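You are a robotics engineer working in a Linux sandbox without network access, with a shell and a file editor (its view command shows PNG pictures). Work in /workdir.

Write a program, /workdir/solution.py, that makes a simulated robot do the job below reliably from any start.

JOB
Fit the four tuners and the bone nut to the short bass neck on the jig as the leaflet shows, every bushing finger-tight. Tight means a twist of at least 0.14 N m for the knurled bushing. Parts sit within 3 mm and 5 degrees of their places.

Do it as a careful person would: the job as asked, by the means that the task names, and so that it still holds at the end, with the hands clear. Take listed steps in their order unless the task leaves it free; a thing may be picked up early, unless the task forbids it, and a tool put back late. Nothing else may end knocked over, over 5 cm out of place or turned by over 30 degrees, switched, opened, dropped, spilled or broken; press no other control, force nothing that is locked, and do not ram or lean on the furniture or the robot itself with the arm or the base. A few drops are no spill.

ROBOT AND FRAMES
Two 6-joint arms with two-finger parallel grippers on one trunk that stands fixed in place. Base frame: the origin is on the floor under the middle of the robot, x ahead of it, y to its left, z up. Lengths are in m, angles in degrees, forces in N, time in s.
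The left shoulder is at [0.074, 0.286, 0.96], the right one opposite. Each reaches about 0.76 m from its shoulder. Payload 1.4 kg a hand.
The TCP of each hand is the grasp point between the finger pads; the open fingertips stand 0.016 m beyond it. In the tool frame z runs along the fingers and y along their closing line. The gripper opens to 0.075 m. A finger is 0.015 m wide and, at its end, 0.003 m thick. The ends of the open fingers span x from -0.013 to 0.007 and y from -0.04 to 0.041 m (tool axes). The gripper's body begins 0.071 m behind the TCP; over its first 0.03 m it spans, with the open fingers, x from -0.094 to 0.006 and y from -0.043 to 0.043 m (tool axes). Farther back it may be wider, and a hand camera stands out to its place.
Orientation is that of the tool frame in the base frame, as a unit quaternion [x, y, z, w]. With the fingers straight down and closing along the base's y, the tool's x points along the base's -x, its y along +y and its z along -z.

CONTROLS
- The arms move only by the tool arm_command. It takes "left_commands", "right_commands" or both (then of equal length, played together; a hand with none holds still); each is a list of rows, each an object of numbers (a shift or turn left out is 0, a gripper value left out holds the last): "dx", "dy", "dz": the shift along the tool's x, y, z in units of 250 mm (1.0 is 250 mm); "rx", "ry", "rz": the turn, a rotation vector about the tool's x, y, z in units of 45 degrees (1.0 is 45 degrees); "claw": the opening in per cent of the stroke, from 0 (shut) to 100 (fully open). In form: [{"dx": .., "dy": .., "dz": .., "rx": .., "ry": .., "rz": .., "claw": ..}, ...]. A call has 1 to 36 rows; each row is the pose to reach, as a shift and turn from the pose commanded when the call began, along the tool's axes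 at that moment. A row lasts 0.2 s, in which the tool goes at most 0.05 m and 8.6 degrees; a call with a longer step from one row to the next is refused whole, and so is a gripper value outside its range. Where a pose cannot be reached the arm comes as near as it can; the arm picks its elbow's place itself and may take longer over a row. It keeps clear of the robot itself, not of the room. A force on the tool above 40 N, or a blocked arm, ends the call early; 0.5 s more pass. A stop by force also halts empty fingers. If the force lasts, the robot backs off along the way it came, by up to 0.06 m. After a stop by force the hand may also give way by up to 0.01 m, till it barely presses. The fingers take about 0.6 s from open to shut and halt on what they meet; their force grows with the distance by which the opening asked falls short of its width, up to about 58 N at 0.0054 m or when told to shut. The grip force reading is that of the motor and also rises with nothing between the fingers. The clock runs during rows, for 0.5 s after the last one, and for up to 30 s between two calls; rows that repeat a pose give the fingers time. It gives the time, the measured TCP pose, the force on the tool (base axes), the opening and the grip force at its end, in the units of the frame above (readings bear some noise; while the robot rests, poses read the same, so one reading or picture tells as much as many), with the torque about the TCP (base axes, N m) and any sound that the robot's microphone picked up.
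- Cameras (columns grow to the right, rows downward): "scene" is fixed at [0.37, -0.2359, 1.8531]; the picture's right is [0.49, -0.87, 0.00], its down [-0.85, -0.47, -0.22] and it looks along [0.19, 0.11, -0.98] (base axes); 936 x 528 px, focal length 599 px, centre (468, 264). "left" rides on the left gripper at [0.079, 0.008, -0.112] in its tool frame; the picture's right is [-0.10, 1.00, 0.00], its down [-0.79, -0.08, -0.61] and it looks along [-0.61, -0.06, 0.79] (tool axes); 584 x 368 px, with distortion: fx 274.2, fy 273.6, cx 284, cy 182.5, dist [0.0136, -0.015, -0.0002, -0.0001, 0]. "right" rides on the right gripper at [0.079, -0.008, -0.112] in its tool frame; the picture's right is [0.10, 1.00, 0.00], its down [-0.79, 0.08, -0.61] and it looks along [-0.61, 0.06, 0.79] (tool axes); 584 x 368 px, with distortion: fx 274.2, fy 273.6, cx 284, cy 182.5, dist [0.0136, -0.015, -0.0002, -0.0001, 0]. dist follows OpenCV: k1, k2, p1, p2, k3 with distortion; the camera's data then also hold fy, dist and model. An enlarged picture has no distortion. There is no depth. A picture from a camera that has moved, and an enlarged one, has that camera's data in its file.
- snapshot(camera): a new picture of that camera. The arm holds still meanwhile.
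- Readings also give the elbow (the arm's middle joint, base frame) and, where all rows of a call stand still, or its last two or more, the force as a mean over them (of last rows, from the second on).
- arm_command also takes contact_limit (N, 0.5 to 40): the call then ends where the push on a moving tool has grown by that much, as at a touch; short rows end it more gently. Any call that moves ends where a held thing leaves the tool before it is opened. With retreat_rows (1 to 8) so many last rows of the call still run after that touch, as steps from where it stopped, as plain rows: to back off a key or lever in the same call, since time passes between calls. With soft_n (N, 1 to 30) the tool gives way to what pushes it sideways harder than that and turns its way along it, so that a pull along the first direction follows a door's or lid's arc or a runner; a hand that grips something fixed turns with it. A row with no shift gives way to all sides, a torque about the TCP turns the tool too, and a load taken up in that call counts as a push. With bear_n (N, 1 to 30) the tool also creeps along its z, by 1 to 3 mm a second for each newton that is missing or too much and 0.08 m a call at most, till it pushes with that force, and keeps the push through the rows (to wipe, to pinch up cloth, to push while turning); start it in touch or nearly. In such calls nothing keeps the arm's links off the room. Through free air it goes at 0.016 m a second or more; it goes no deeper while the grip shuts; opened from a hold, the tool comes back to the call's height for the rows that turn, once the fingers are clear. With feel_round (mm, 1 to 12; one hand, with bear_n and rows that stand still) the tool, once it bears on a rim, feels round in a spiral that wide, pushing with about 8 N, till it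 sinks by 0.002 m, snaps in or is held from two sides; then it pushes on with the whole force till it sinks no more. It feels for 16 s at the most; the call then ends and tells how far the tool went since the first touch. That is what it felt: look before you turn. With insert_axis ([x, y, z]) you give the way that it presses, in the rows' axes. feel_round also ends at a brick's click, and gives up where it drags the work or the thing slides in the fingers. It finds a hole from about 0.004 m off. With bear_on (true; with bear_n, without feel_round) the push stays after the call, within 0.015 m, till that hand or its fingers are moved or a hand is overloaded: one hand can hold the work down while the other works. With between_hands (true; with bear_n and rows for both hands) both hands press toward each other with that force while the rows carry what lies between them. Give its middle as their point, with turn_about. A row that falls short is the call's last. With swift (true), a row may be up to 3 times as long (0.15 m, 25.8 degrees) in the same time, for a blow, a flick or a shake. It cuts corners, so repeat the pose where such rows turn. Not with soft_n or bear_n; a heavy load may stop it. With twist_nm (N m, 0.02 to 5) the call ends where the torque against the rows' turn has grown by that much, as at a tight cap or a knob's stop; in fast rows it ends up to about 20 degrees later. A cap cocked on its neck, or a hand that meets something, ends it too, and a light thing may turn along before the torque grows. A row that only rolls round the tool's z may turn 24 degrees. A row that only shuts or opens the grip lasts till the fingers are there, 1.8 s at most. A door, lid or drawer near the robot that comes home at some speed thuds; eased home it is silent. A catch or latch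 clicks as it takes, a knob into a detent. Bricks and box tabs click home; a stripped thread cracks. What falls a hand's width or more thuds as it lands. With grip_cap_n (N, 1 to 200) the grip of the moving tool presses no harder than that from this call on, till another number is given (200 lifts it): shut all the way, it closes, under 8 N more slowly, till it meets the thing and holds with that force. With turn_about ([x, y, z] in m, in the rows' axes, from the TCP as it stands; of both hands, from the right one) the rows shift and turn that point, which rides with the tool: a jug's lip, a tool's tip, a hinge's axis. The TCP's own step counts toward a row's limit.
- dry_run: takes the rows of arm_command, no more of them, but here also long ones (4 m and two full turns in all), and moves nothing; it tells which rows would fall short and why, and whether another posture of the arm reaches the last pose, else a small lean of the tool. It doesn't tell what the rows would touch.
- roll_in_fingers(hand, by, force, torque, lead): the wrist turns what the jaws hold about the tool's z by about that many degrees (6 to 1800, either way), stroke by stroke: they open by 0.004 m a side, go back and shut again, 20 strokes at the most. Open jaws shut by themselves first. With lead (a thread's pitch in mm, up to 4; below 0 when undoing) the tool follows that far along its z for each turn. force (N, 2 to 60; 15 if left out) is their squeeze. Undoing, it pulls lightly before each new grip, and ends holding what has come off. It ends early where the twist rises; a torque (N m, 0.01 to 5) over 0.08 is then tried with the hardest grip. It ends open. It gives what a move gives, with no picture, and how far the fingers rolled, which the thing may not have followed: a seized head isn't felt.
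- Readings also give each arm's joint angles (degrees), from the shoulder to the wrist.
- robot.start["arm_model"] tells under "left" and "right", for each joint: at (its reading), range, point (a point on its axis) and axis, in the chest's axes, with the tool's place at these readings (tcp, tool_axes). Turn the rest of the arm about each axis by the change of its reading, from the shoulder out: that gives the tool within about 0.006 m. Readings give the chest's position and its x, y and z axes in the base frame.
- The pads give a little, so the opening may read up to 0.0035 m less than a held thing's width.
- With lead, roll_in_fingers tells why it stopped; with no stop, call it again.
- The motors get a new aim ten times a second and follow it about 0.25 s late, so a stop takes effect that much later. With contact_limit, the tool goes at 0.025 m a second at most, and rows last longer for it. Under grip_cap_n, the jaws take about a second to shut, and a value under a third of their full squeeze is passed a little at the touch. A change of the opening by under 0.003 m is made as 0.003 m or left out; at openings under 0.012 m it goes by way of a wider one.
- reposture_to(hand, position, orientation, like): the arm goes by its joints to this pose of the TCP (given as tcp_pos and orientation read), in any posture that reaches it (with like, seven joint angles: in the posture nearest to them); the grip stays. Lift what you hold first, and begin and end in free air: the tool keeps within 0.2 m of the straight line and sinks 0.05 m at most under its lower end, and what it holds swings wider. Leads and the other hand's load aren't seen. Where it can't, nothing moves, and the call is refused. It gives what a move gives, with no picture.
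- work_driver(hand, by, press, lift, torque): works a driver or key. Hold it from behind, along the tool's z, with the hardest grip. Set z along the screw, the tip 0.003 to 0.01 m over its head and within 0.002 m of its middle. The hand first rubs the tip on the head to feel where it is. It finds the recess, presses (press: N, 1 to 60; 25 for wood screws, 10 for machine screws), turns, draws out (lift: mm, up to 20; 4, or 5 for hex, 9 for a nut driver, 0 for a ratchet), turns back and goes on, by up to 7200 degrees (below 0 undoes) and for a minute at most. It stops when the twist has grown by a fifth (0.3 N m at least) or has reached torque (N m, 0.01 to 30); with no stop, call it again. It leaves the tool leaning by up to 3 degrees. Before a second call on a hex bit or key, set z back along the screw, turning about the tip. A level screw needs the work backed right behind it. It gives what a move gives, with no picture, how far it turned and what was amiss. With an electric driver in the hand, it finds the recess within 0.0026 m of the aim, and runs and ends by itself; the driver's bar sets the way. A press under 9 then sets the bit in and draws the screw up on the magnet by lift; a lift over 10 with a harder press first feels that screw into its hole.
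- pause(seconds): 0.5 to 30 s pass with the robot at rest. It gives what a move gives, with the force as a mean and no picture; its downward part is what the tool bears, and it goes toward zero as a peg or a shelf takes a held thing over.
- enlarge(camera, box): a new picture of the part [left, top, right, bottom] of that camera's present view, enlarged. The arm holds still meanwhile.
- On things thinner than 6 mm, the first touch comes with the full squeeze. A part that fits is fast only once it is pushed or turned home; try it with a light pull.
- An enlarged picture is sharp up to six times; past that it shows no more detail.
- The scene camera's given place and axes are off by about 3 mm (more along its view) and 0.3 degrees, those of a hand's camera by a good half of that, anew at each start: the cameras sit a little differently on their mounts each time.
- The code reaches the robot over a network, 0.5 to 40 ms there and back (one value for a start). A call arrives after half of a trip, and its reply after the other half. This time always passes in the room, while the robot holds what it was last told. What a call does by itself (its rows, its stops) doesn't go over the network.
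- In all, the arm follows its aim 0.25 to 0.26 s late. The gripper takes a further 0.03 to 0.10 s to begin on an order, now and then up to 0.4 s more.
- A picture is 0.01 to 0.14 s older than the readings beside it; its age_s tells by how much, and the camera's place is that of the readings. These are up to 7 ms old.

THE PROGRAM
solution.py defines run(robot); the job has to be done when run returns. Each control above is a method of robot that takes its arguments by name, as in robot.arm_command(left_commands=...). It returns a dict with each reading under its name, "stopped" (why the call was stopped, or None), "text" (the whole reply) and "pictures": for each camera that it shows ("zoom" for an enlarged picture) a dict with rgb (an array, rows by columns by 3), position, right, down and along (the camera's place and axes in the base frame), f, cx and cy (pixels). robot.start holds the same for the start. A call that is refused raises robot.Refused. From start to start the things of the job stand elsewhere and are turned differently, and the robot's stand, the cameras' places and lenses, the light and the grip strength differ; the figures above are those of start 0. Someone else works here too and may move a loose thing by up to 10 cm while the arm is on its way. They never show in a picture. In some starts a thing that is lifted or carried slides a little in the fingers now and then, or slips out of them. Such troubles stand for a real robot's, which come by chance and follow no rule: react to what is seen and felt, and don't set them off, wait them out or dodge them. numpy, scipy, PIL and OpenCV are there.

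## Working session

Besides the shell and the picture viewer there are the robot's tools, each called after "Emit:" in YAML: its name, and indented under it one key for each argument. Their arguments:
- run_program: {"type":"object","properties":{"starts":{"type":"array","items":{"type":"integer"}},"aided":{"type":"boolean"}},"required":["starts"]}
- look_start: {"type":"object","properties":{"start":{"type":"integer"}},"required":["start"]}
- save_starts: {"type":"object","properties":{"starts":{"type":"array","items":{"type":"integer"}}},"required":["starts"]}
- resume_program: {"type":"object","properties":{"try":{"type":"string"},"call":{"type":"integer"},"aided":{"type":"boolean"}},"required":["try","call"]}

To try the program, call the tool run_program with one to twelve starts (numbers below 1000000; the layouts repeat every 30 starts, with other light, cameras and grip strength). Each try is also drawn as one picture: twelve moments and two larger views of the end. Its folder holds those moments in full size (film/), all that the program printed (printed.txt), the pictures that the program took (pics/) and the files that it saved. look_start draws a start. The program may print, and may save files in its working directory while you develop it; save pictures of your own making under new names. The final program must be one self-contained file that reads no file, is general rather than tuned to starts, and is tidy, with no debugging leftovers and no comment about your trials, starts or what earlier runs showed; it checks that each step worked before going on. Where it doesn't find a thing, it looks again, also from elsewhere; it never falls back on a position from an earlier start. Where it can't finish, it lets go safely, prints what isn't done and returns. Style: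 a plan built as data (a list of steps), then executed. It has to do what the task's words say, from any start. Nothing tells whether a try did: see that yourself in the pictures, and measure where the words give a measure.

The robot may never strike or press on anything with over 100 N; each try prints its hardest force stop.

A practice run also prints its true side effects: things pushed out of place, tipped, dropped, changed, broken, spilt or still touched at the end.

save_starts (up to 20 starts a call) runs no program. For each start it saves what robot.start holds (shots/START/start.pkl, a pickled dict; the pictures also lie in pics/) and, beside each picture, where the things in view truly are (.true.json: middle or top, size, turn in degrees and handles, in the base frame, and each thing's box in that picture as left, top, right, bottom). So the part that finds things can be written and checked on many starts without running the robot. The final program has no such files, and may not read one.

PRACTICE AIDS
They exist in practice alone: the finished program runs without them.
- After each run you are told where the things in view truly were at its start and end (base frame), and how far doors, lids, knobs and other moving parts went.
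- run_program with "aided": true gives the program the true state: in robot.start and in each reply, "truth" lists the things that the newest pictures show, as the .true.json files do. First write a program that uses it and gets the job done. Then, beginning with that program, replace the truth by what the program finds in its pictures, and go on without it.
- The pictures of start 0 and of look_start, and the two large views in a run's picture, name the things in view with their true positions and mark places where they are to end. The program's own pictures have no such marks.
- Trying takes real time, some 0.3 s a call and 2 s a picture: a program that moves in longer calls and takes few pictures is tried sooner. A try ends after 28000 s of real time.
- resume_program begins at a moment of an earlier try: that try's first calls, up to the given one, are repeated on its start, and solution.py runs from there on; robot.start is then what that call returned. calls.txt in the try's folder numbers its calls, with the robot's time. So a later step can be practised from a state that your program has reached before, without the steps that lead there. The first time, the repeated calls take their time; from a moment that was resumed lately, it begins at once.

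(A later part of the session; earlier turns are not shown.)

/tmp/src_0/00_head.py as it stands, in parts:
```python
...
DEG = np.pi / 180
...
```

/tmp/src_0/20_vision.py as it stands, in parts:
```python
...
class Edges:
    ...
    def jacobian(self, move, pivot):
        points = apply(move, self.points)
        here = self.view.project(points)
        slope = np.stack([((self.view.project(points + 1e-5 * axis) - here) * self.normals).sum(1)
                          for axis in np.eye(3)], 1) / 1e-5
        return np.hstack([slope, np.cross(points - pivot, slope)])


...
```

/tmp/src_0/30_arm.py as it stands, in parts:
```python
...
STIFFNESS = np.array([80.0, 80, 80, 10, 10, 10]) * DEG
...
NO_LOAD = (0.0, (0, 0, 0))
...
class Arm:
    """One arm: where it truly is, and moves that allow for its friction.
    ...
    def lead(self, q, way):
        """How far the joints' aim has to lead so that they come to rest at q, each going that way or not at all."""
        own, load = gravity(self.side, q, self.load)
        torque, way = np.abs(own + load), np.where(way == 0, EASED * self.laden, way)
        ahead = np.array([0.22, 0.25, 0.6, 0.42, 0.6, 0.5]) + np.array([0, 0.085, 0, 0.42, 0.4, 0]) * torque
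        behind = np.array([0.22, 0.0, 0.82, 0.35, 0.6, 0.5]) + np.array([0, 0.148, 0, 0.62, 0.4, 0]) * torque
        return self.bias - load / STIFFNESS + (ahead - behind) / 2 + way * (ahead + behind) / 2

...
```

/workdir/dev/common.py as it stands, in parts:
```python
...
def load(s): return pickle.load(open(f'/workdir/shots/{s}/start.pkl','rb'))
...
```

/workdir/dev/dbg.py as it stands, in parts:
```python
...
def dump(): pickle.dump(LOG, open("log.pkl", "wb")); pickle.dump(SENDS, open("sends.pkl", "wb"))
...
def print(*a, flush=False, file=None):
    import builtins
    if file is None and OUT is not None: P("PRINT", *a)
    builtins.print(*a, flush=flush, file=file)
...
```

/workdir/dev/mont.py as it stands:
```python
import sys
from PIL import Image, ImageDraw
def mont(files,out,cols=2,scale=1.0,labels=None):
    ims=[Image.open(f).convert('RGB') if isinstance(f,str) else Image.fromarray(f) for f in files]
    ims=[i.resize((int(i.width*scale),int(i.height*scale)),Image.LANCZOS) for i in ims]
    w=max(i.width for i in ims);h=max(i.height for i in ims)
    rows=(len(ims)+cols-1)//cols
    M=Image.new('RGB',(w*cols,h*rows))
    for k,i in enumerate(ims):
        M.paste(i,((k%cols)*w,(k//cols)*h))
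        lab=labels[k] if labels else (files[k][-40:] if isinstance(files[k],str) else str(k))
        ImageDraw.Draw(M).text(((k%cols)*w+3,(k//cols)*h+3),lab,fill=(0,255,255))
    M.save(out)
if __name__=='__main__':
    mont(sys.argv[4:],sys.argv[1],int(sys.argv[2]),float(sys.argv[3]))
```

View /tmp/a.png

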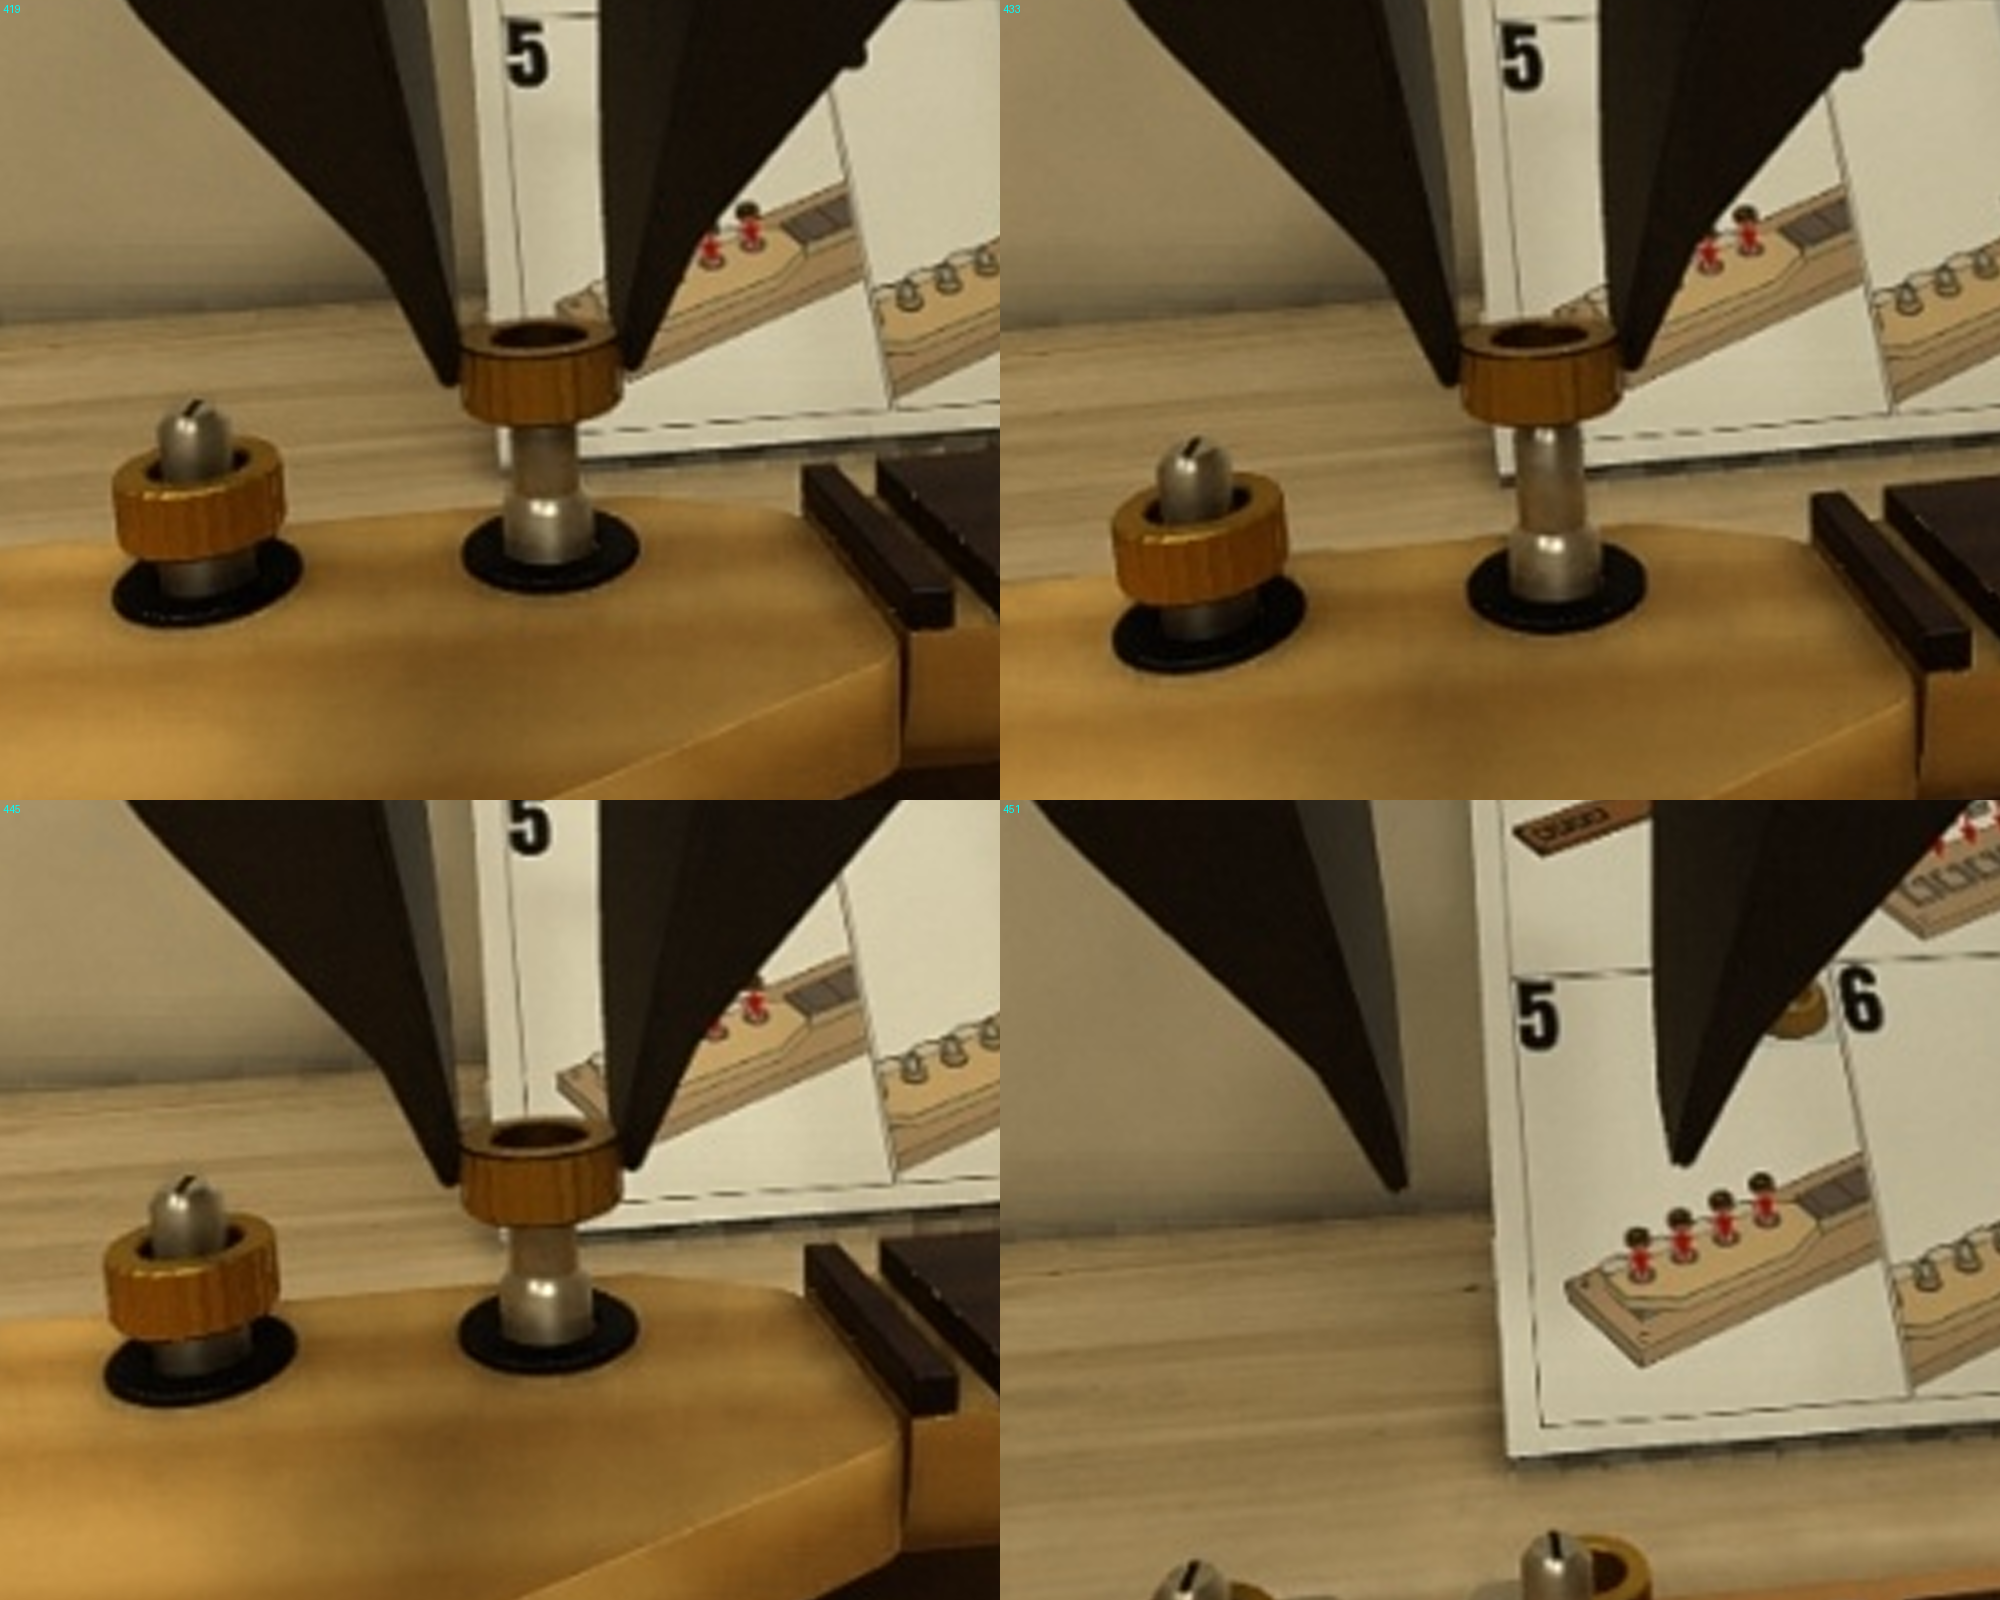

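```bash
cd /workdir/dev; cat > t71.py <<'E'
from lib import *
A=Arm.__new__(Arm);A.bias=np.zeros(6);A.load=NO_LOAD
rows=[]
for f in sorted(glob.glob('/workdir/runs/03[12]*/sends.pkl')):
    S=pickle.load(open(f,'rb'));run=f.split('/')[-2]
    for s in S:
        if s['load'][0]>0.2: continue
        A.side=s['side'];A.load=s['load']
        up,dn=A.lead(s['q1'],np.ones(6)),A.lead(s['q1'],-np.ones(6))
        rows.append(dict(s,run=run,up=up,dn=dn,lag=s['aims'][-1]-s['r1'],lag0=s['aims'][-1]-s['r0'],dr=s['r1']-s['r0']))
pickle.dump(rows,open('/tmp/rows.pkl','wb'))
print('residual lag - model for joints that moved, left arm; per run mean/std (n)')
for run in sorted({r['run'] for r in rows}):
    R=[r for r in rows if r['run']==run and r['side']<0 and r['by'][0] in('step','follow') and len(r['aims'])>=1]
    out=''
    for j in range(6):
        for w in(1,-1):
            v=np.array([r['lag'][j]-(r['up'] if w>0 else r['dn'])[j] for r in R if r['by'][0]=='step' and w*r['dr'][j]>0.25 and w*r['lag0'][j]>0])
            out+=' %5.2f/%.2f'%(np.median(v),1.48*np.median(abs(v-np.median(v)))) if len(v)>2 else '           '
        out+=' |'
    print(run.ljust(12),out, 'bias',np.array([r['bias'] for r in R]).std(0))
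print('outliers: elbow beyond its aim')
for r in rows:
    if abs(r['dr'][2])>0.3 and -np.sign(r['dr'][2])*r['lag'][2]>0.9:
        print(r['run'],r['n'],r['by'],r['held'],'el %.0f/%.0f'%(r['r1'][2],r['q1'][2]),'lag0',r['lag0'][1:4],'dr',r['dr'][1:4],'lag',r['lag'][1:4],r['force'])
E
python t71.py | cut -c1-230
```

```text
residual lag - model for joints that moved, left arm; per run mean/std (n)
031_start11    0.63/0.23  0.35/0.30 | -0.57/0.42 -0.76/0.44 |             1.09/0.09 |  0.16/0.14 -0.02/0.48 | -0.14/0.12 -0.23/0.18 |  0.71/0.45  0.57/0.55 | bias [0.27 0.39 0.   0.24 0.1  0.36]
031_start4    -0.02/0.20 -0.08/0.16 |  0.07/0.20 -0.23/0.36 | -0.49/0.18  1.21/0.28 | -0.13/0.18 -0.05/0.30 | -0.15/0.10 -0.08/0.20 |  0.06/0.09 -0.08/0.21 | bias [0.1  0.12 0.31 0.13 0.06 0.06]
031_start5     0.04/0.20 -0.26/0.11 |  0.16/0.32 -0.32/0.47 |  0.27/0.38  0.67/0.66 | -0.06/0.30  0.02/0.34 |  0.05/0.19 -0.14/0.23 |  0.02/0.20 -0.08/0.18 | bias [0.08 0.15 0.27 0.13 0.07 0.06]
032_start0     0.22/0.15 -0.09/0.09 |  0.06/0.28 -0.22/0.21 |  0.10/0.93  0.61/0.99 |  0.01/0.52  0.07/0.32 | -0.02/0.11  0.04/0.15 | -0.04/0.20  0.03/0.11 | bias [0.06 0.15 0.23 0.18 0.04 0.05]
032_start1     0.13/0.08 -0.12/0.17 |  0.02/0.27 -0.07/0.30 | -0.92/0.38  0.47/0.68 |  0.11/0.20  0.05/0.34 | -0.03/0.17 -0.24/0.13 | -0.09/0.11 -0.14/0.17 | bias [0.11 0.18 0.43 0.14 0.06 0.07]
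032_start12    0.06/0.08  0.01/0.12 |  0.13/0.19 -0.11/0.25 |  0.16/0.38            | -0.19/0.08 -0.20/0.31 |  0.19/0.13 -0.04/0.20 |  0.06/0.24 -0.13/0.10 | bias [0.03 0.07 0.11 0.12 0.07 0.06]
032_start13    0.04/0.04 -0.08/0.09 | -0.07/0.26 -0.29/0.19 |  0.17/0.36  1.26/0.30 | -0.40/0.48 -0.23/0.28 | -0.10/0.17  0.06/0.17 |  0.22/0.08 -0.05/0.14 | bias [0.04 0.13 0.12 0.13 0.06 0.07]
032_start14   -0.05/0.12 -0.10/0.08 |  0.16/0.24  0.02/0.12 |             0.72/0.37 |  0.27/0.12  0.05/0.32 |  0.15/0.13 -0.07/0.11 |  0.01/0.13  0.08/0.11 | bias [0.08 0.13 0.13 0.09 0.07 0.03]
032_start6     0.11/0.16 -0.05/0.14 |  0.25/0.33  0.07/0.16 | -0.50/0.48  1.04/0.26 | -0.04/0.39  0.16/0.34 |  0.07/0.11 -0.08/0.16 |  0.06/0.14  0.00/0.13 | bias [0.08 0.22 0.15 0.14 0.06 0.04]
032_start7     0.10/0.13 -0.17/0.09 |  0.14/0.24 -0.12/0.31 |  0.43/0.42  0.12/0.57 | -0.02/0.29 -0.18/0.49 | -0.18/0.11 -0.02/0.23 | -0.04/0.17 -0.03/0.23 | bias [0.09 0.26 0.22 0.62 0.24 0.13]
032_start8     0.22/0.19 -0.11/0.11 |  0.05/0.30 -0.14/0.39 |             0.41/0.39 |  0.11/0.35  0.17/0.31 |  0.11/0.23  0.03/0.18 | -0.05/0.18  0.11/0.11 | bias [0.09 0.13 0.38 0.19 0.09 0.06]
outliers: elbow beyond its aim
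031_start11 51 ['follow', 'rise', 'insert'] tuner el 52/60 lag0 [-3.01 -0.23  0.98] dr [-1.32  0.77 -0.23] lag [-1.69 -0.99  1.21] [5.1, -0.2, -1.5]
031_start11 53 ['step', 'settle', 'settle'] tuner el 53/60 lag0 [-0.48 -0.25  1.39] dr [-0.07  0.92  0.1 ] lag [-0.42 -1.17  1.28] [4.6, 0.2, -1.4]
031_start11 573 ['follow', 'travel', 'take'] None el 69/73 lag0 [-7.36 16.05 56.07] dr [-7.43 17.15 55.87] lag [ 0.07 -1.11  0.2 ] [-0.9, 0.9, 1.2]
031_start4 281 ['step', 'settle', 'settle'] bushing el 51/36 lag0 [-0.42  0.57 -1.67] dr [ 0.03 -0.34 -0.51] lag [-0.45  0.91 -1.15] [3.6, 0.7, 0.2]
031_start4 312 ['step', 'settle', 'settle'] None el 53/40 lag0 [-2.77  0.55 -0.21] dr [-0.13 -0.42  0.39] lag [-2.64  0.97 -0.6 ] [0.8, -1.4, -1.2]
031_start4 405 ['step', 'settle', 'settle'] None el 74/69 lag0 [-2.7   0.6  -1.93] dr [-0.23 -0.32 -1.01] lag [-2.46  0.92 -0.92] [1.8, -3.0, -0.4]
031_start5 29 ['step', 'settle', 'settle'] tuner el 51/63 lag0 [ 3.62 -0.28 -3.42] dr [ 3.65 -1.51 -0.79] lag [-0.03  1.23 -2.63] [-6.7, -1.7, 1.0]
031_start5 38 ['step', 'settle', 'settle'] tuner el 50/62 lag0 [ 1.36 -0.25 -2.97] dr [-0.07  0.68 -2.33] lag [ 1.42 -0.93 -0.64] [-1.2, 0.1, -0.4]
031_start5 130 ['step', 'settle', 'settle'] tuner el 61/72 lag0 [-0.4  -0.06 -0.4 ] dr [-0.05  0.88 -0.  ] lag [-0.35 -0.94 -0.4 ] [3.2, -0.1, -0.8]
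031_start5 223 ['follow', 'rise', 'insert'] washer el 53/64 lag0 [-2.85 -0.48  1.34] dr [-1.84  0.58 -0.21] lag [-1.01 -1.06  1.55] [2.3, 1.1, -1.0]
031_start5 280 ['follow', 'travel', 'take'] None el 73/79 lag0 [-5.69 19.46 -4.67] dr [-7.06 20.75 -4.72] lag [ 1.37 -1.29  0.06] [-0.9, 0.9, -0.6]
031_start5 363 ['step', 'settle', 'settle'] bushing el 56/67 lag0 [-0.12 -0.59  0.02] dr [-0.06  0.71 -0.27] lag [-0.06 -1.3   0.29] [2.3, 0.5, 0.0]
032_start0 315 ['step', 'settle', 'settle'] washer el 52/47 lag0 [ 3.71 -0.13 -2.79] dr [ 1.5  0.8 -2.7] lag [ 2.21 -0.93 -0.09] [-0.2, 0.7, 2.5]
032_start0 319 ['step', 'settle', 'settle'] washer el 54/49 lag0 [ 2.38 -1.48  0.22] dr [ 0.16  0.31 -0.68] lag [ 2.22 -1.79  0.9 ] [-1.2, 1.4, 0.3]
032_start0 337 ['follow', 'rise', 'take'] None el 53/51 lag0 [ 5.7  -0.11 -4.6 ] dr [ 4.79 -1.03 -3.02] lag [ 0.91  0.92 -1.58] [-1.4, 2.8, 1.9]
032_start0 348 ['step', 'settle', 'settle'] washer el 42/37 lag0 [-2.62 -0.16 -1.87] dr [-0.3  -1.29 -0.19] lag [-2.32  1.13 -1.68] [-0.7, 0.3, -0.8]
032_start0 360 ['follow', 'rise', 'leave_fitted'] None el 39/34 lag0 [-5.16 -0.24  3.24] dr [-2.14 -2.34  3.47] lag [-3.02  2.1  -0.23] [2.6, -0.9, -0.7]
032_start0 397 ['step', 'settle', 'settle'] None el 49/51 lag0 [-0.1  -1.79 -0.49] dr [-0.13  0.36 -0.33] lag [ 0.03 -2.15 -0.16] [3.9, -0.7, -0.1]
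032_start0 405 ['step', 'settle', 'settle'] bushing el 48/49 lag0 [ 0.01 -0.9   1.13] dr [-0.13  0.57 -0.12] lag [ 0.14 -1.46  1.26] [2.1, 1.8, -0.2]
032_start0 470 ['follow', 'travel', 'take'] None el 115/114 lag0 [ 55.47  -0.72 -87.85] dr [ 54.98   0.45 -87.73] lag [ 0.48 -1.17 -0.12] [-1.3, 1.3, 0.5]
032_start0 484 ['step', 'settle', 'settle'] bushing el 47/43 lag0 [ 1.91 -0.13  1.23] dr [ 0.19  1.17 -0.03] lag [ 1.72 -1.3   1.26] [-0.5, 0.2, 1.0]
032_start0 485 ['step', 'settle', 'settle'] bushing el 48/44 lag0 [-0.23 -0.15 -1.88] dr [ 0.04  0.81 -1.71] lag [-0.28 -0.95 -0.17] [3.5, 0.1, -0.3]
032_start0 514 ['follow', 'rise', 'withdraw'] None el 47/48 lag0 [-5.02 -0.31  3.1 ] dr [-3.84  0.97  1.9 ] lag [-1.18 -1.29  1.2 ] [2.2, 2.2, -0.9]
032_start0 556 ['step', 'settle', 'settle'] bushing el 41/42 lag0 [ 0.15 -0.35  0.19] dr [-0.06  0.91 -0.1 ] lag [ 0.21 -1.26  0.29] [3.5, 1.6, 0.0]
032_start0 572 ['follow', 'travel', 'take'] None el 105/106 lag0 [-31.56  62.94 -15.73] dr [-32.8   64.02 -16.79] lag [ 1.25 -1.08  1.06] [-2.5, 1.6, 0.6]
032_start0 590 ['step', 'settle', 'settle'] nut el 39/40 lag0 [-0.22 -0.27  2.18] dr [ 0.1 -1.8  2.6] lag [-0.32  1.53 -0.42] [-3.3, -1.8, 0.5]
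032_start0 601 ['follow', 'rise', 'insert'] nut el 40/41 lag0 [-2.75 -0.3   1.6 ] dr [-1.2   0.68  0.08] lag [-1.55 -0.98  1.52] [5.0, 2.0, -1.3]
032_start0 603 ['step', 'settle', 'settle'] nut el 41/42 lag0 [-0.22 -0.27 -1.61] dr [-0.01  1.19 -1.61] lag [-0.21 -1.46 -0.  ] [3.8, 0.4, -0.1]
032_start1 92 ['step', 'settle', 'settle'] tuner el 50/49 lag0 [-0.49 -0.41 -0.29] dr [-0.04  0.52 -0.11] lag [-0.46 -0.93 -0.19] [0.3, -0.7, -0.9]
032_start1 158 ['follow', 'rise', 'insert'] tuner el 45/45 lag0 [-3.04 -0.42  1.04] dr [-2.65  1.87 -0.04] lag [-0.39 -2.29  1.08] [4.8, -0.5, -0.7]
032_start1 217 ['let_go', 'leave_fitted', 'fit_tuner'] tuner el 36/36 lag0 [ 0.06 -0.95  0.13] dr [ 0.17 -2.52  1.29] lag [-0.11  1.57 -1.16] [-2.4, -0.4, -0.8]
032_start1 219 ['follow', 'rise', 'leave_fitted'] None el 34/34 lag0 [-5.79 -1.01  3.53] dr [-3.47 -2.    2.87] lag [-2.32  0.99  0.65] [4.1, -0.9, -0.4]
032_start1 273 ['step', 'settle', 'settle'] washer el 41/41 lag0 [-2.45 -0.43 -1.53] dr [-0.17 -1.79 -0.4 ] lag [-2.28  1.35 -1.13] [2.5, 0.7, -0.7]
032_start1 288 ['follow', 'rise', 'leave_fitted'] None el 35/35 lag0 [-5.3  -0.36  2.59] dr [-2.57 -1.75  2.45] lag [-2.73  1.38  0.13] [3.6, 1.4, -0.6]
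032_start1 307 ['step', 'settle', 'settle'] washer el 28/28 lag0 [-0.52 -0.45  0.88] dr [ 0.45 -3.96  2.63] lag [-0.96  3.51 -1.75] [-3.7, 0.1, -0.7]
032_start1 346 ['press', 'press', 'insert'] washer el 44/43 lag0 [ 2.62  0.14 -0.21] dr [ 0.8   1.43 -1.56] lag [ 1.81 -1.29  1.35] [-5.4, 0.1, 0.0]
032_start1 380 ['follow', 'rise', 'insert'] washer el 45/45 lag0 [-2.95  0.2   1.11] dr [-1.81  1.39 -0.2 ] lag [-1.14 -1.19  1.31] [2.2, 0.2, -1.1]
032_start1 412 ['let_go', 'leave_fitted', 'fit_washer'] washer el 45/45 lag0 [-0.06 -0.26  0.27] dr [ 0.07 -1.36  0.76] lag [-0.13  1.1  -0.5 ] [-4.4, -0.6, 0.2]
032_start13 55 ['step', 'settle', 'settle'] tuner el 48/51 lag0 [-2.56 -0.23  1.  ] dr [-1.09  1.12 -0.08] lag [-1.47 -1.35  1.09] [3.8, 0.7, -2.0]
032_start13 56 ['step', 'settle', 'settle'] tuner el 48/51 lag0 [ 1.72 -0.24 -1.45] dr [ 0.34  0.77 -1.29] lag [ 1.39 -1.01 -0.15] [-3.8, -0.6, -0.3]
032_start13 86 ['step', 'settle', 'settle'] tuner el 38/41 lag0 [ 2.87 -0.22 -2.31] dr [ 1.86  0.94 -2.09] lag [ 1.01 -1.16 -0.22] [-3.8, 1.7, 0.2]
032_start13 89 ['step', 'settle', 'settle'] tuner el 36/39 lag0 [-0.59 -0.22  0.54] dr [ 0.06 -1.27  1.3 ] lag [-0.65  1.05 -0.76] [-4.3, 1.4, -0.4]
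032_start13 185 ['step', 'settle', 'settle'] washer el 39/43 lag0 [-2.68 -0.09 -0.3 ] dr [-0.1  -1.58  0.23] lag [-2.59  1.49 -0.53] [-0.9, -0.7, -0.8]
032_start13 186 ['step', 'settle', 'settle'] washer el 38/41 lag0 [-0.5  -0.11  1.19] dr [ 0.13 -1.24  1.59] lag [-0.63  1.13 -0.4 ] [-3.0, -0.2, -0.2]
032_start13 189 ['step', 'settle', 'settle'] washer el 36/40 lag0 [-2.59 -0.1   0.84] dr [-0.06 -1.68  1.21] lag [-2.53  1.57 -0.36] [1.6, 1.2, -0.4]
032_start13 196 ['press', 'press', 'insert'] washer el 36/40 lag0 [ 2.99 -0.16 -0.45] dr [ 1.44  0.92 -0.7 ] lag [ 1.55 -1.08  0.25] [-4.0, -0.1, -0.1]
032_start13 503 ['follow', 'rise', 'insert'] nut el 53/55 lag0 [-2.96  0.45  0.78] dr [-0.18 -0.62  1.37] lag [-2.78  1.06 -0.59] [-0.4, 0.4, -1.4]
032_start14 165 ['step', 'settle', 'settle'] washer el 45/46 lag0 [-0.09 -0.29 -0.  ] dr [-0.15  0.76 -0.22] lag [ 0.06 -1.05  0.22] [3.8, 0.5, -0.4]
032_start14 274 ['follow', 'travel', 'take'] None el 51/55 lag0 [  4.06   4.75 -22.3 ] dr [  3.06   6.2  -21.69] lag [ 1.   -1.45 -0.61] [-1.7, 2.6, 0.0]
032_start14 412 ['follow', 'travel', 'take'] None el 66/69 lag0 [-7.46 19.48 18.32] dr [-8.48 20.46 18.54] lag [ 1.02 -0.98 -0.22] [-0.8, 3.2, 0.1]
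032_start6 45 ['step', 'settle', 'settle'] tuner el 53/47 lag0 [ 3.52 -0.2  -4.57] dr [ 1.32  1.   -3.51] lag [ 2.19 -1.2  -1.06] [0.0, 0.7, 0.5]
032_start6 147 ['press', 'press', 'insert'] tuner el 44/36 lag0 [ 2.8  -0.06 -0.63] dr [ 1.01  1.   -0.9 ] lag [ 1.78 -1.06  0.28] [-2.7, -0.8, 0.1]
032_start6 188 ['step', 'settle', 'settle'] tuner el 55/49 lag0 [-0.38 -0.14  0.93] dr [0.02 0.8  0.09] lag [-0.4  -0.94  0.83] [5.2, 0.6, -1.5]
032_start6 258 ['step', 'settle', 'settle'] washer el 56/50 lag0 [ 1.95 -0.15 -0.99] dr [ 0.22  0.82 -1.19] lag [ 1.73 -0.97  0.2 ] [0.2, -1.5, 0.3]
032_start6 380 ['step', 'settle', 'settle'] bushing el 50/46 lag0 [ 0.19 -0.04 -0.04] dr [-0.1  0.9 -0.1] lag [ 0.29 -0.95  0.06] [3.5, 0.6, 1.5]
032_start6 442 ['step', 'settle', 'settle'] bushing el 57/53 lag0 [ 3.78 -0.08 -2.83] dr [ 1.51  0.87 -2.3 ] lag [ 2.27 -0.94 -0.53] [-1.0, -0.3, 1.2]
032_start6 554 ['step', 'settle', 'settle'] bushing el 49/43 lag0 [-0.33 -0.09 -0.11] dr [-0.07 -1.    0.49] lag [-0.26  0.91 -0.6 ] [-5.0, -0.7, -0.6]
032_start6 560 ['follow', 'travel', 'take'] None el 67/63 lag0 [ -3.24  17.06 -14.36] dr [ -4.38  18.06 -13.35] lag [ 1.14 -0.99 -1.01] [-2.1, 3.3, 0.6]
032_start7 260 ['step', 'settle', 'settle'] bushing el 47/38 lag0 [ 3.46  0.18 -2.11] dr [ 1.97  1.1  -1.88] lag [ 1.49 -0.92 -0.23] [-4.2, -1.4, -0.2]
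032_start7 279 ['follow', 'travel', 'insert'] bushing el 69/64 lag0 [-20.96  21.41  33.01] dr [-22.26  22.39  32.61] lag [ 1.29 -0.98  0.41] [-4.6, -2.3, 0.3]
032_start8 276 ['step', 'settle', 'settle'] washer el 37/31 lag0 [ 1.74 -0.94  1.3 ] dr [ 1.19 -2.33  1.97] lag [ 0.55  1.39 -0.66] [-6.0, 0.4, -0.5]
032_start8 280 ['follow', 'rise', 'leave_fitted'] None el 33/26 lag0 [-5.24 -0.95  2.66] dr [-2.6  -2.27  2.68] lag [-2.64  1.32 -0.02] [2.4, -0.7, -0.9]
032_start8 311 ['follow', 'travel', 'take'] None el 48/45 lag0 [ 3.18  3.61 -3.82] dr [ 1.45  5.26 -4.15] lag [ 1.73 -1.66  0.33] [-1.5, 2.3, 0.2]
032_start8 347 ['follow', 'rise', 'take'] None el 48/46 lag0 [ 5.77 -0.98 -4.11] dr [ 3.65  0.33 -4.59] lag [ 2.12 -1.3   0.48] [0.3, 0.0, 0.8]
032_start8 369 ['follow', 'rise', 'leave_fitted'] None el 41/35 lag0 [-4.6  -0.94  2.8 ] dr [-1.69 -1.89  2.91] lag [-2.91  0.96 -0.1 ] [0.8, 0.5, -1.4]
032_start8 416 ['step', 'settle', 'settle'] bushing el 49/43 lag0 [-0.29 -0.94 -1.12] dr [-0.06  0.61 -0.91] lag [-0.23 -1.54 -0.21] [2.1, -0.8, -1.0]
```

```bash
cd /workdir/dev; cat > t72.py <<'E'
from lib import *
rows=pickle.load(open('/tmp/rows.pkl','rb'))
R=[r for r in rows if r['side']<0 and r['load'][0]==0]
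for r in R:
    J=jacobian(r['side'],r['q1'])/DEG
    r['tl']=-(J.T@np.r_[r['force'],r['moment']])/STIFFNESS
L=np.array([r['lag'] for r in R]);T=np.array([r['tl'] for r in R]);el=np.array([r['r1'][2] for r in R])
for lo,hi in((25,40),(40,55),(55,75),(75,130)):
    m=(el>lo)&(el<=hi)
    print(lo,hi,m.sum())
    for j in range(6):
        k=np.polyfit(L[m,j],T[m,j],1);print('   j',j,'slope %.2f off %.2f res %.2f  stdL %.2f stdT %.2f'%(k[0],k[1],np.std(T[m,j]-np.polyval(k,L[m,j])),L[m,j].std(),T[m,j].std()))
for run,a,b in(('032_start8',409,451),('032_start1',298,312)):
  for r in R:
    if r['run']==run and a<=r['n']<=b: print(r['n'],r['by'][0][:6].ljust(6),'el %.0f'%r['r1'][2],'dr',r['dr'][:4],'lag',r['lag'][:4],'true',r['tl'][:4],'diff',(r['tl']-r['lag'])[:4])
E
python t72.py | cut -c1-230
```

```text
25 40 58
   j 0 slope 0.77 off 0.05 res 0.23  stdL 0.08 stdT 0.24
   j 1 slope 0.07 off -0.09 res 0.61  stdL 1.26 stdT 0.61
   j 2 slope -0.04 off -0.17 res 0.59  stdL 0.84 stdT 0.59
   j 3 slope 3.06 off -0.60 res 3.42  stdL 0.72 stdT 4.06
   j 4 slope 0.44 off 0.01 res 0.60  stdL 0.26 stdT 0.61
   j 5 slope 0.40 off -0.05 res 0.41  stdL 0.34 stdT 0.44
40 55 1070
   j 0 slope 0.12 off -0.02 res 0.23  stdL 0.19 stdT 0.23
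   j 1 slope 0.09 off -0.08 res 0.41  stdL 1.30 stdT 0.42
   j 2 slope 0.25 off -0.11 res 0.47  stdL 0.54 stdT 0.49
   j 3 slope 0.71 off -0.95 res 3.25  stdL 0.76 stdT 3.30
   j 4 slope 0.09 off 0.05 res 0.59  stdL 0.37 stdT 0.59
   j 5 slope 0.24 off -0.05 res 0.33  stdL 0.43 stdT 0.35
55 75 494
   j 0 slope 0.04 off -0.01 res 0.24  stdL 0.19 stdT 0.24
   j 1 slope 0.11 off 0.06 res 0.46  stdL 1.25 stdT 0.48
   j 2 slope 0.44 off 0.04 res 0.44  stdL 0.53 stdT 0.50
   j 3 slope 0.64 off -0.06 res 2.89  stdL 0.81 stdT 2.94
   j 4 slope 0.06 off 0.02 res 0.66  stdL 0.48 stdT 0.66
   j 5 slope 0.44 off -0.02 res 0.42  stdL 0.39 stdT 0.45
75 130 1093
   j 0 slope 0.13 off -0.02 res 0.20  stdL 0.28 stdT 0.20
   j 1 slope 0.23 off 0.13 res 0.48  stdL 1.01 stdT 0.53
   j 2 slope 0.58 off 0.04 res 0.28  stdL 0.54 stdT 0.42
   j 3 slope 0.56 off -0.20 res 1.84  stdL 0.95 stdT 1.92
   j 4 slope 0.15 off 0.11 res 0.65  stdL 0.61 stdT 0.66
   j 5 slope 0.29 off -0.08 res 0.34  stdL 0.50 stdT 0.37
410 step   el 49 dr [ 0.01  2.36 -0.4  -1.49] lag [-0.03  1.46 -0.53 -0.63] true [-0.    0.53  0.14 -0.81] diff [ 0.02 -0.93  0.67 -0.18]
411 step   el 48 dr [-0.02  0.55 -0.41 -0.19] lag [-0.    1.25 -0.53  0.45] true [-0.14 -0.48 -0.81 -5.54] diff [-0.14 -1.73 -0.28 -5.99]
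412 step   el 48 dr [ 0.09 -0.03 -0.18  1.2 ] lag [-0.11 -0.26 -0.76  0.71] true [-0.52 -0.21 -0.05  0.34] diff [-0.41  0.05  0.71 -0.37]
413 step   el 48 dr [-0.05 -0.02  0.06 -0.94] lag [ 0.03 -0.27 -1.   -0.14] true [-0.02 -0.52 -0.34 -1.12] diff [-0.04 -0.24  0.65 -0.98]
414 step   el 48 dr [-0.03  0.02 -0.05  0.14] lag [ 0.01 -0.31 -0.88  1.66] true [ 0.05 -0.25  0.16  2.46] diff [0.03 0.06 1.04 0.81]
415 step   el 48 dr [-0.03  0.01 -0.05  0.98] lag [ 0.01 -0.3  -0.89  0.85] true [0.06 0.03 0.36 3.16] diff [0.05 0.33 1.24 2.31]
416 step   el 49 dr [ 0.01 -0.06  0.61 -0.91] lag [-0.03 -0.23 -1.54 -0.21] true [-0.27 -0.31  0.03  1.37] diff [-0.24 -0.08  1.57  1.58]
418 press  el 49 dr [-0.01  0.71  0.02 -0.29] lag [-0.01  1.81 -0.95  0.62] true [-0.05 -0.42 -0.74 -5.2 ] diff [-0.04 -2.23  0.21 -5.82]
420 follow el 48 dr [-0.03 -1.13 -0.28  1.13] lag [ 0.01 -1.63 -0.66  0.67] true [ 0.52 -0.12  0.16  1.99] diff [0.51 1.51 0.81 1.32]
422 step   el 48 dr [ 0.06 -0.01 -0.03 -0.83] lag [-0.08 -0.28 -0.91 -0.18] true [ 0.14 -0.96 -0.94 -4.96] diff [ 0.22 -0.68 -0.03 -4.78]
423 step   el 48 dr [-0.    0.04  0.03  0.11] lag [-0.02 -0.29  0.19  0.32] true [-0.37 -0.51 -0.63 -3.8 ] diff [-0.35 -0.21 -0.82 -4.12]
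425 press  el 48 dr [-0.01  1.43 -0.4   0.19] lag [-0.01  1.67 -0.54  0.19] true [ 0.21  0.15 -0.21 -2.54] diff [ 0.22 -1.52  0.33 -2.72]
427 follow el 47 dr [ 0.05 -0.23 -0.9   1.42] lag [-0.07 -2.53 -0.04  0.43] true [-0.19 -0.6  -0.47 -1.9 ] diff [-0.12  1.93 -0.43 -2.33]
429 step   el 46 dr [ 0.01 -0.44 -1.43 -0.22] lag [-0.03 -2.28  0.5  -1.18] true [ 0.15 -0.62 -0.35 -0.77] diff [ 0.18  1.67 -0.84  0.41]
430 step   el 45 dr [-0.09  1.21 -0.89  1.31] lag [ 0.07  0.81 -0.05  0.63] true [ 0.04 -0.18 -0.55 -4.65] diff [-0.04 -0.99 -0.5  -5.28]
432 press  el 43 dr [-0.09  1.12 -1.23  0.66] lag [ 0.07  1.53  0.29 -0.46] true [-0.16  0.53  0.13 -0.98] diff [-0.23 -1.   -0.16 -0.51]
434 follow el 43 dr [-0.03 -0.78 -0.35  0.94] lag [ 0.01 -2.18 -0.58  0.7 ] true [-0.29 -1.06 -0.74 -2.72] diff [-0.31  1.12 -0.16 -3.41]
436 step   el 43 dr [-0.01  0.06 -0.53  1.19] lag [-0.01 -0.54 -0.41  0.66] true [ 0.04 -0.7  -0.59 -2.76] diff [ 0.05 -0.16 -0.18 -3.42]
438 press  el 43 dr [-0.    0.91 -0.01  0.19] lag [-0.02  1.98 -0.93 -0.06] true [ 0.11  0.15 -0.32 -4.09] diff [ 0.13 -1.83  0.61 -4.03]
440 follow el 42 dr [-0.02 -1.03 -1.01  1.2 ] lag [ 0.   -1.92  0.07  0.36] true [0.13 0.57 0.91 6.84] diff [0.12 2.5  0.83 6.48]
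442 step   el 41 dr [ 0.04  1.1  -0.32 -1.62] lag [-0.06  1.2  -0.62 -0.97] true [-0.07 -0.04 -0.26 -2.63] diff [-0.01 -1.24  0.36 -1.66]
444 press  el 41 dr [-0.01  1.37  0.04 -0.29] lag [-0.01  1.47 -0.98  0.39] true [-0.08  0.19 -0.04 -1.43] diff [-0.07 -1.28  0.93 -1.81]
446 step   el 41 dr [-0.01  0.05 -0.03 -0.01] lag [-0.01  1.61 -0.91  0.12] true [-0.26 -0.37 -0.4  -2.52] diff [-0.25 -1.98  0.51 -2.64]
447 press  el 40 dr [-0.02  0.91 -1.1   0.29] lag [-0.    1.38  0.16 -0.18] true [ 0.3   0.22 -0.18 -3.03] diff [ 0.3  -1.16 -0.34 -2.84]
448 let_go el 39 dr [-0.03 -0.35 -1.65  1.14] lag [ 0.01 -0.12  0.71 -1.01] true [-0.15 -0.73 -0.9  -6.38] diff [-0.17 -0.6  -1.61 -5.37]
449 finger el 38 dr [ 0.05  0.18 -0.23  0.17] lag [-0.04 -0.3   0.94 -1.19] true [-0.11  0.08  0.34  3.35] diff [-0.07  0.38 -0.6   4.54]
450 follow el 37 dr [-0.02 -3.21 -1.39  1.72] lag [-0.   -1.48  0.45  0.79] true [0.4  0.21 0.49 4.55] diff [0.4  1.69 0.04 3.76]
298 follow el 111 dr [-0.06 -3.25 -0.01  2.48] lag [ 0.08 -1.36 -0.42  0.76] true [ 0.16 -0.73 -0.58 -1.61] diff [ 0.08  0.63 -0.16 -2.37]
299 follow el 34 dr [-37.12  33.49 -77.49  42.71] lag [-0.31  0.72  0.78 -0.3 ] true [-0.16 -0.38 -0.85 -7.52] diff [ 0.15 -1.1  -1.63 -7.21]
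301 step   el 34 dr [ 0.16  2.8  -0.29 -0.29] lag [-0.14  0.89 -0.24 -1.25] true [ 0.12 -0.7  -0.99 -7.48] diff [ 0.25 -1.6  -0.75 -6.22]
302 step   el 34 dr [ 0.04 -0.12  0.08 -0.42] lag [-0.02 -0.31 -0.52 -1.01] true [-0.17 -0.39 -0.49 -3.58] diff [-0.15 -0.08  0.03 -2.56]
304 press  el 33 dr [ 0.06  1.29 -0.39  0.02] lag [-0.04  1.24 -0.11 -0.14] true [ 0.04 -0.27 -0.62 -5.55] diff [ 0.08 -1.5  -0.52 -5.4 ]
306 step   el 32 dr [-0.    0.97 -1.33  0.08] lag [ 0.02  0.67  0.87 -1.55] true [ 0.17 -0.77 -1.17 -9.29] diff [ 0.15 -1.44 -2.04 -7.74]
307 step   el 28 dr [-0.01  0.45 -3.96  2.63] lag [ 0.03 -0.96  3.51 -1.75] true [ 0.22 -0.59 -0.68 -4.79] diff [ 0.2   0.38 -4.19 -3.04]
308 step   el 30 dr [ 0.01 -0.39  2.3  -2.2 ] lag [ 0.01 -0.12  1.37 -0.68] true [0.3  1.78 1.37 6.09] diff [0.28 1.89 0.   6.77]
309 press  el 30 dr [ 0.03  0.52 -0.5  -0.52] lag [-0.01  2.56  0.45  0.18] true [0.24 2.99 1.84 4.86] diff [0.24 0.43 1.39 4.68]
310 let_go el 30 dr [ 0.06 -0.14  0.07 -0.21] lag [-0.03 -0.38 -0.04 -0.17] true [ 0.09  0.54  0.16 -1.12] diff [ 0.13  0.92  0.2  -0.95]
311 finger el 30 dr [-0.03 -0.01 -0.    0.  ] lag [-0.   -0.37 -0.04 -0.17] true [-0.03 -0.18 -0.29 -2.41] diff [-0.02  0.19 -0.25 -2.24]
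312 follow el 30 dr [-0.01 -4.08  0.41  1.01] lag [ 0.03 -1.26 -0.25  1.06] true [0.06 0.23 0.53 4.9 ] diff [0.03 1.49 0.77 3.85]
```

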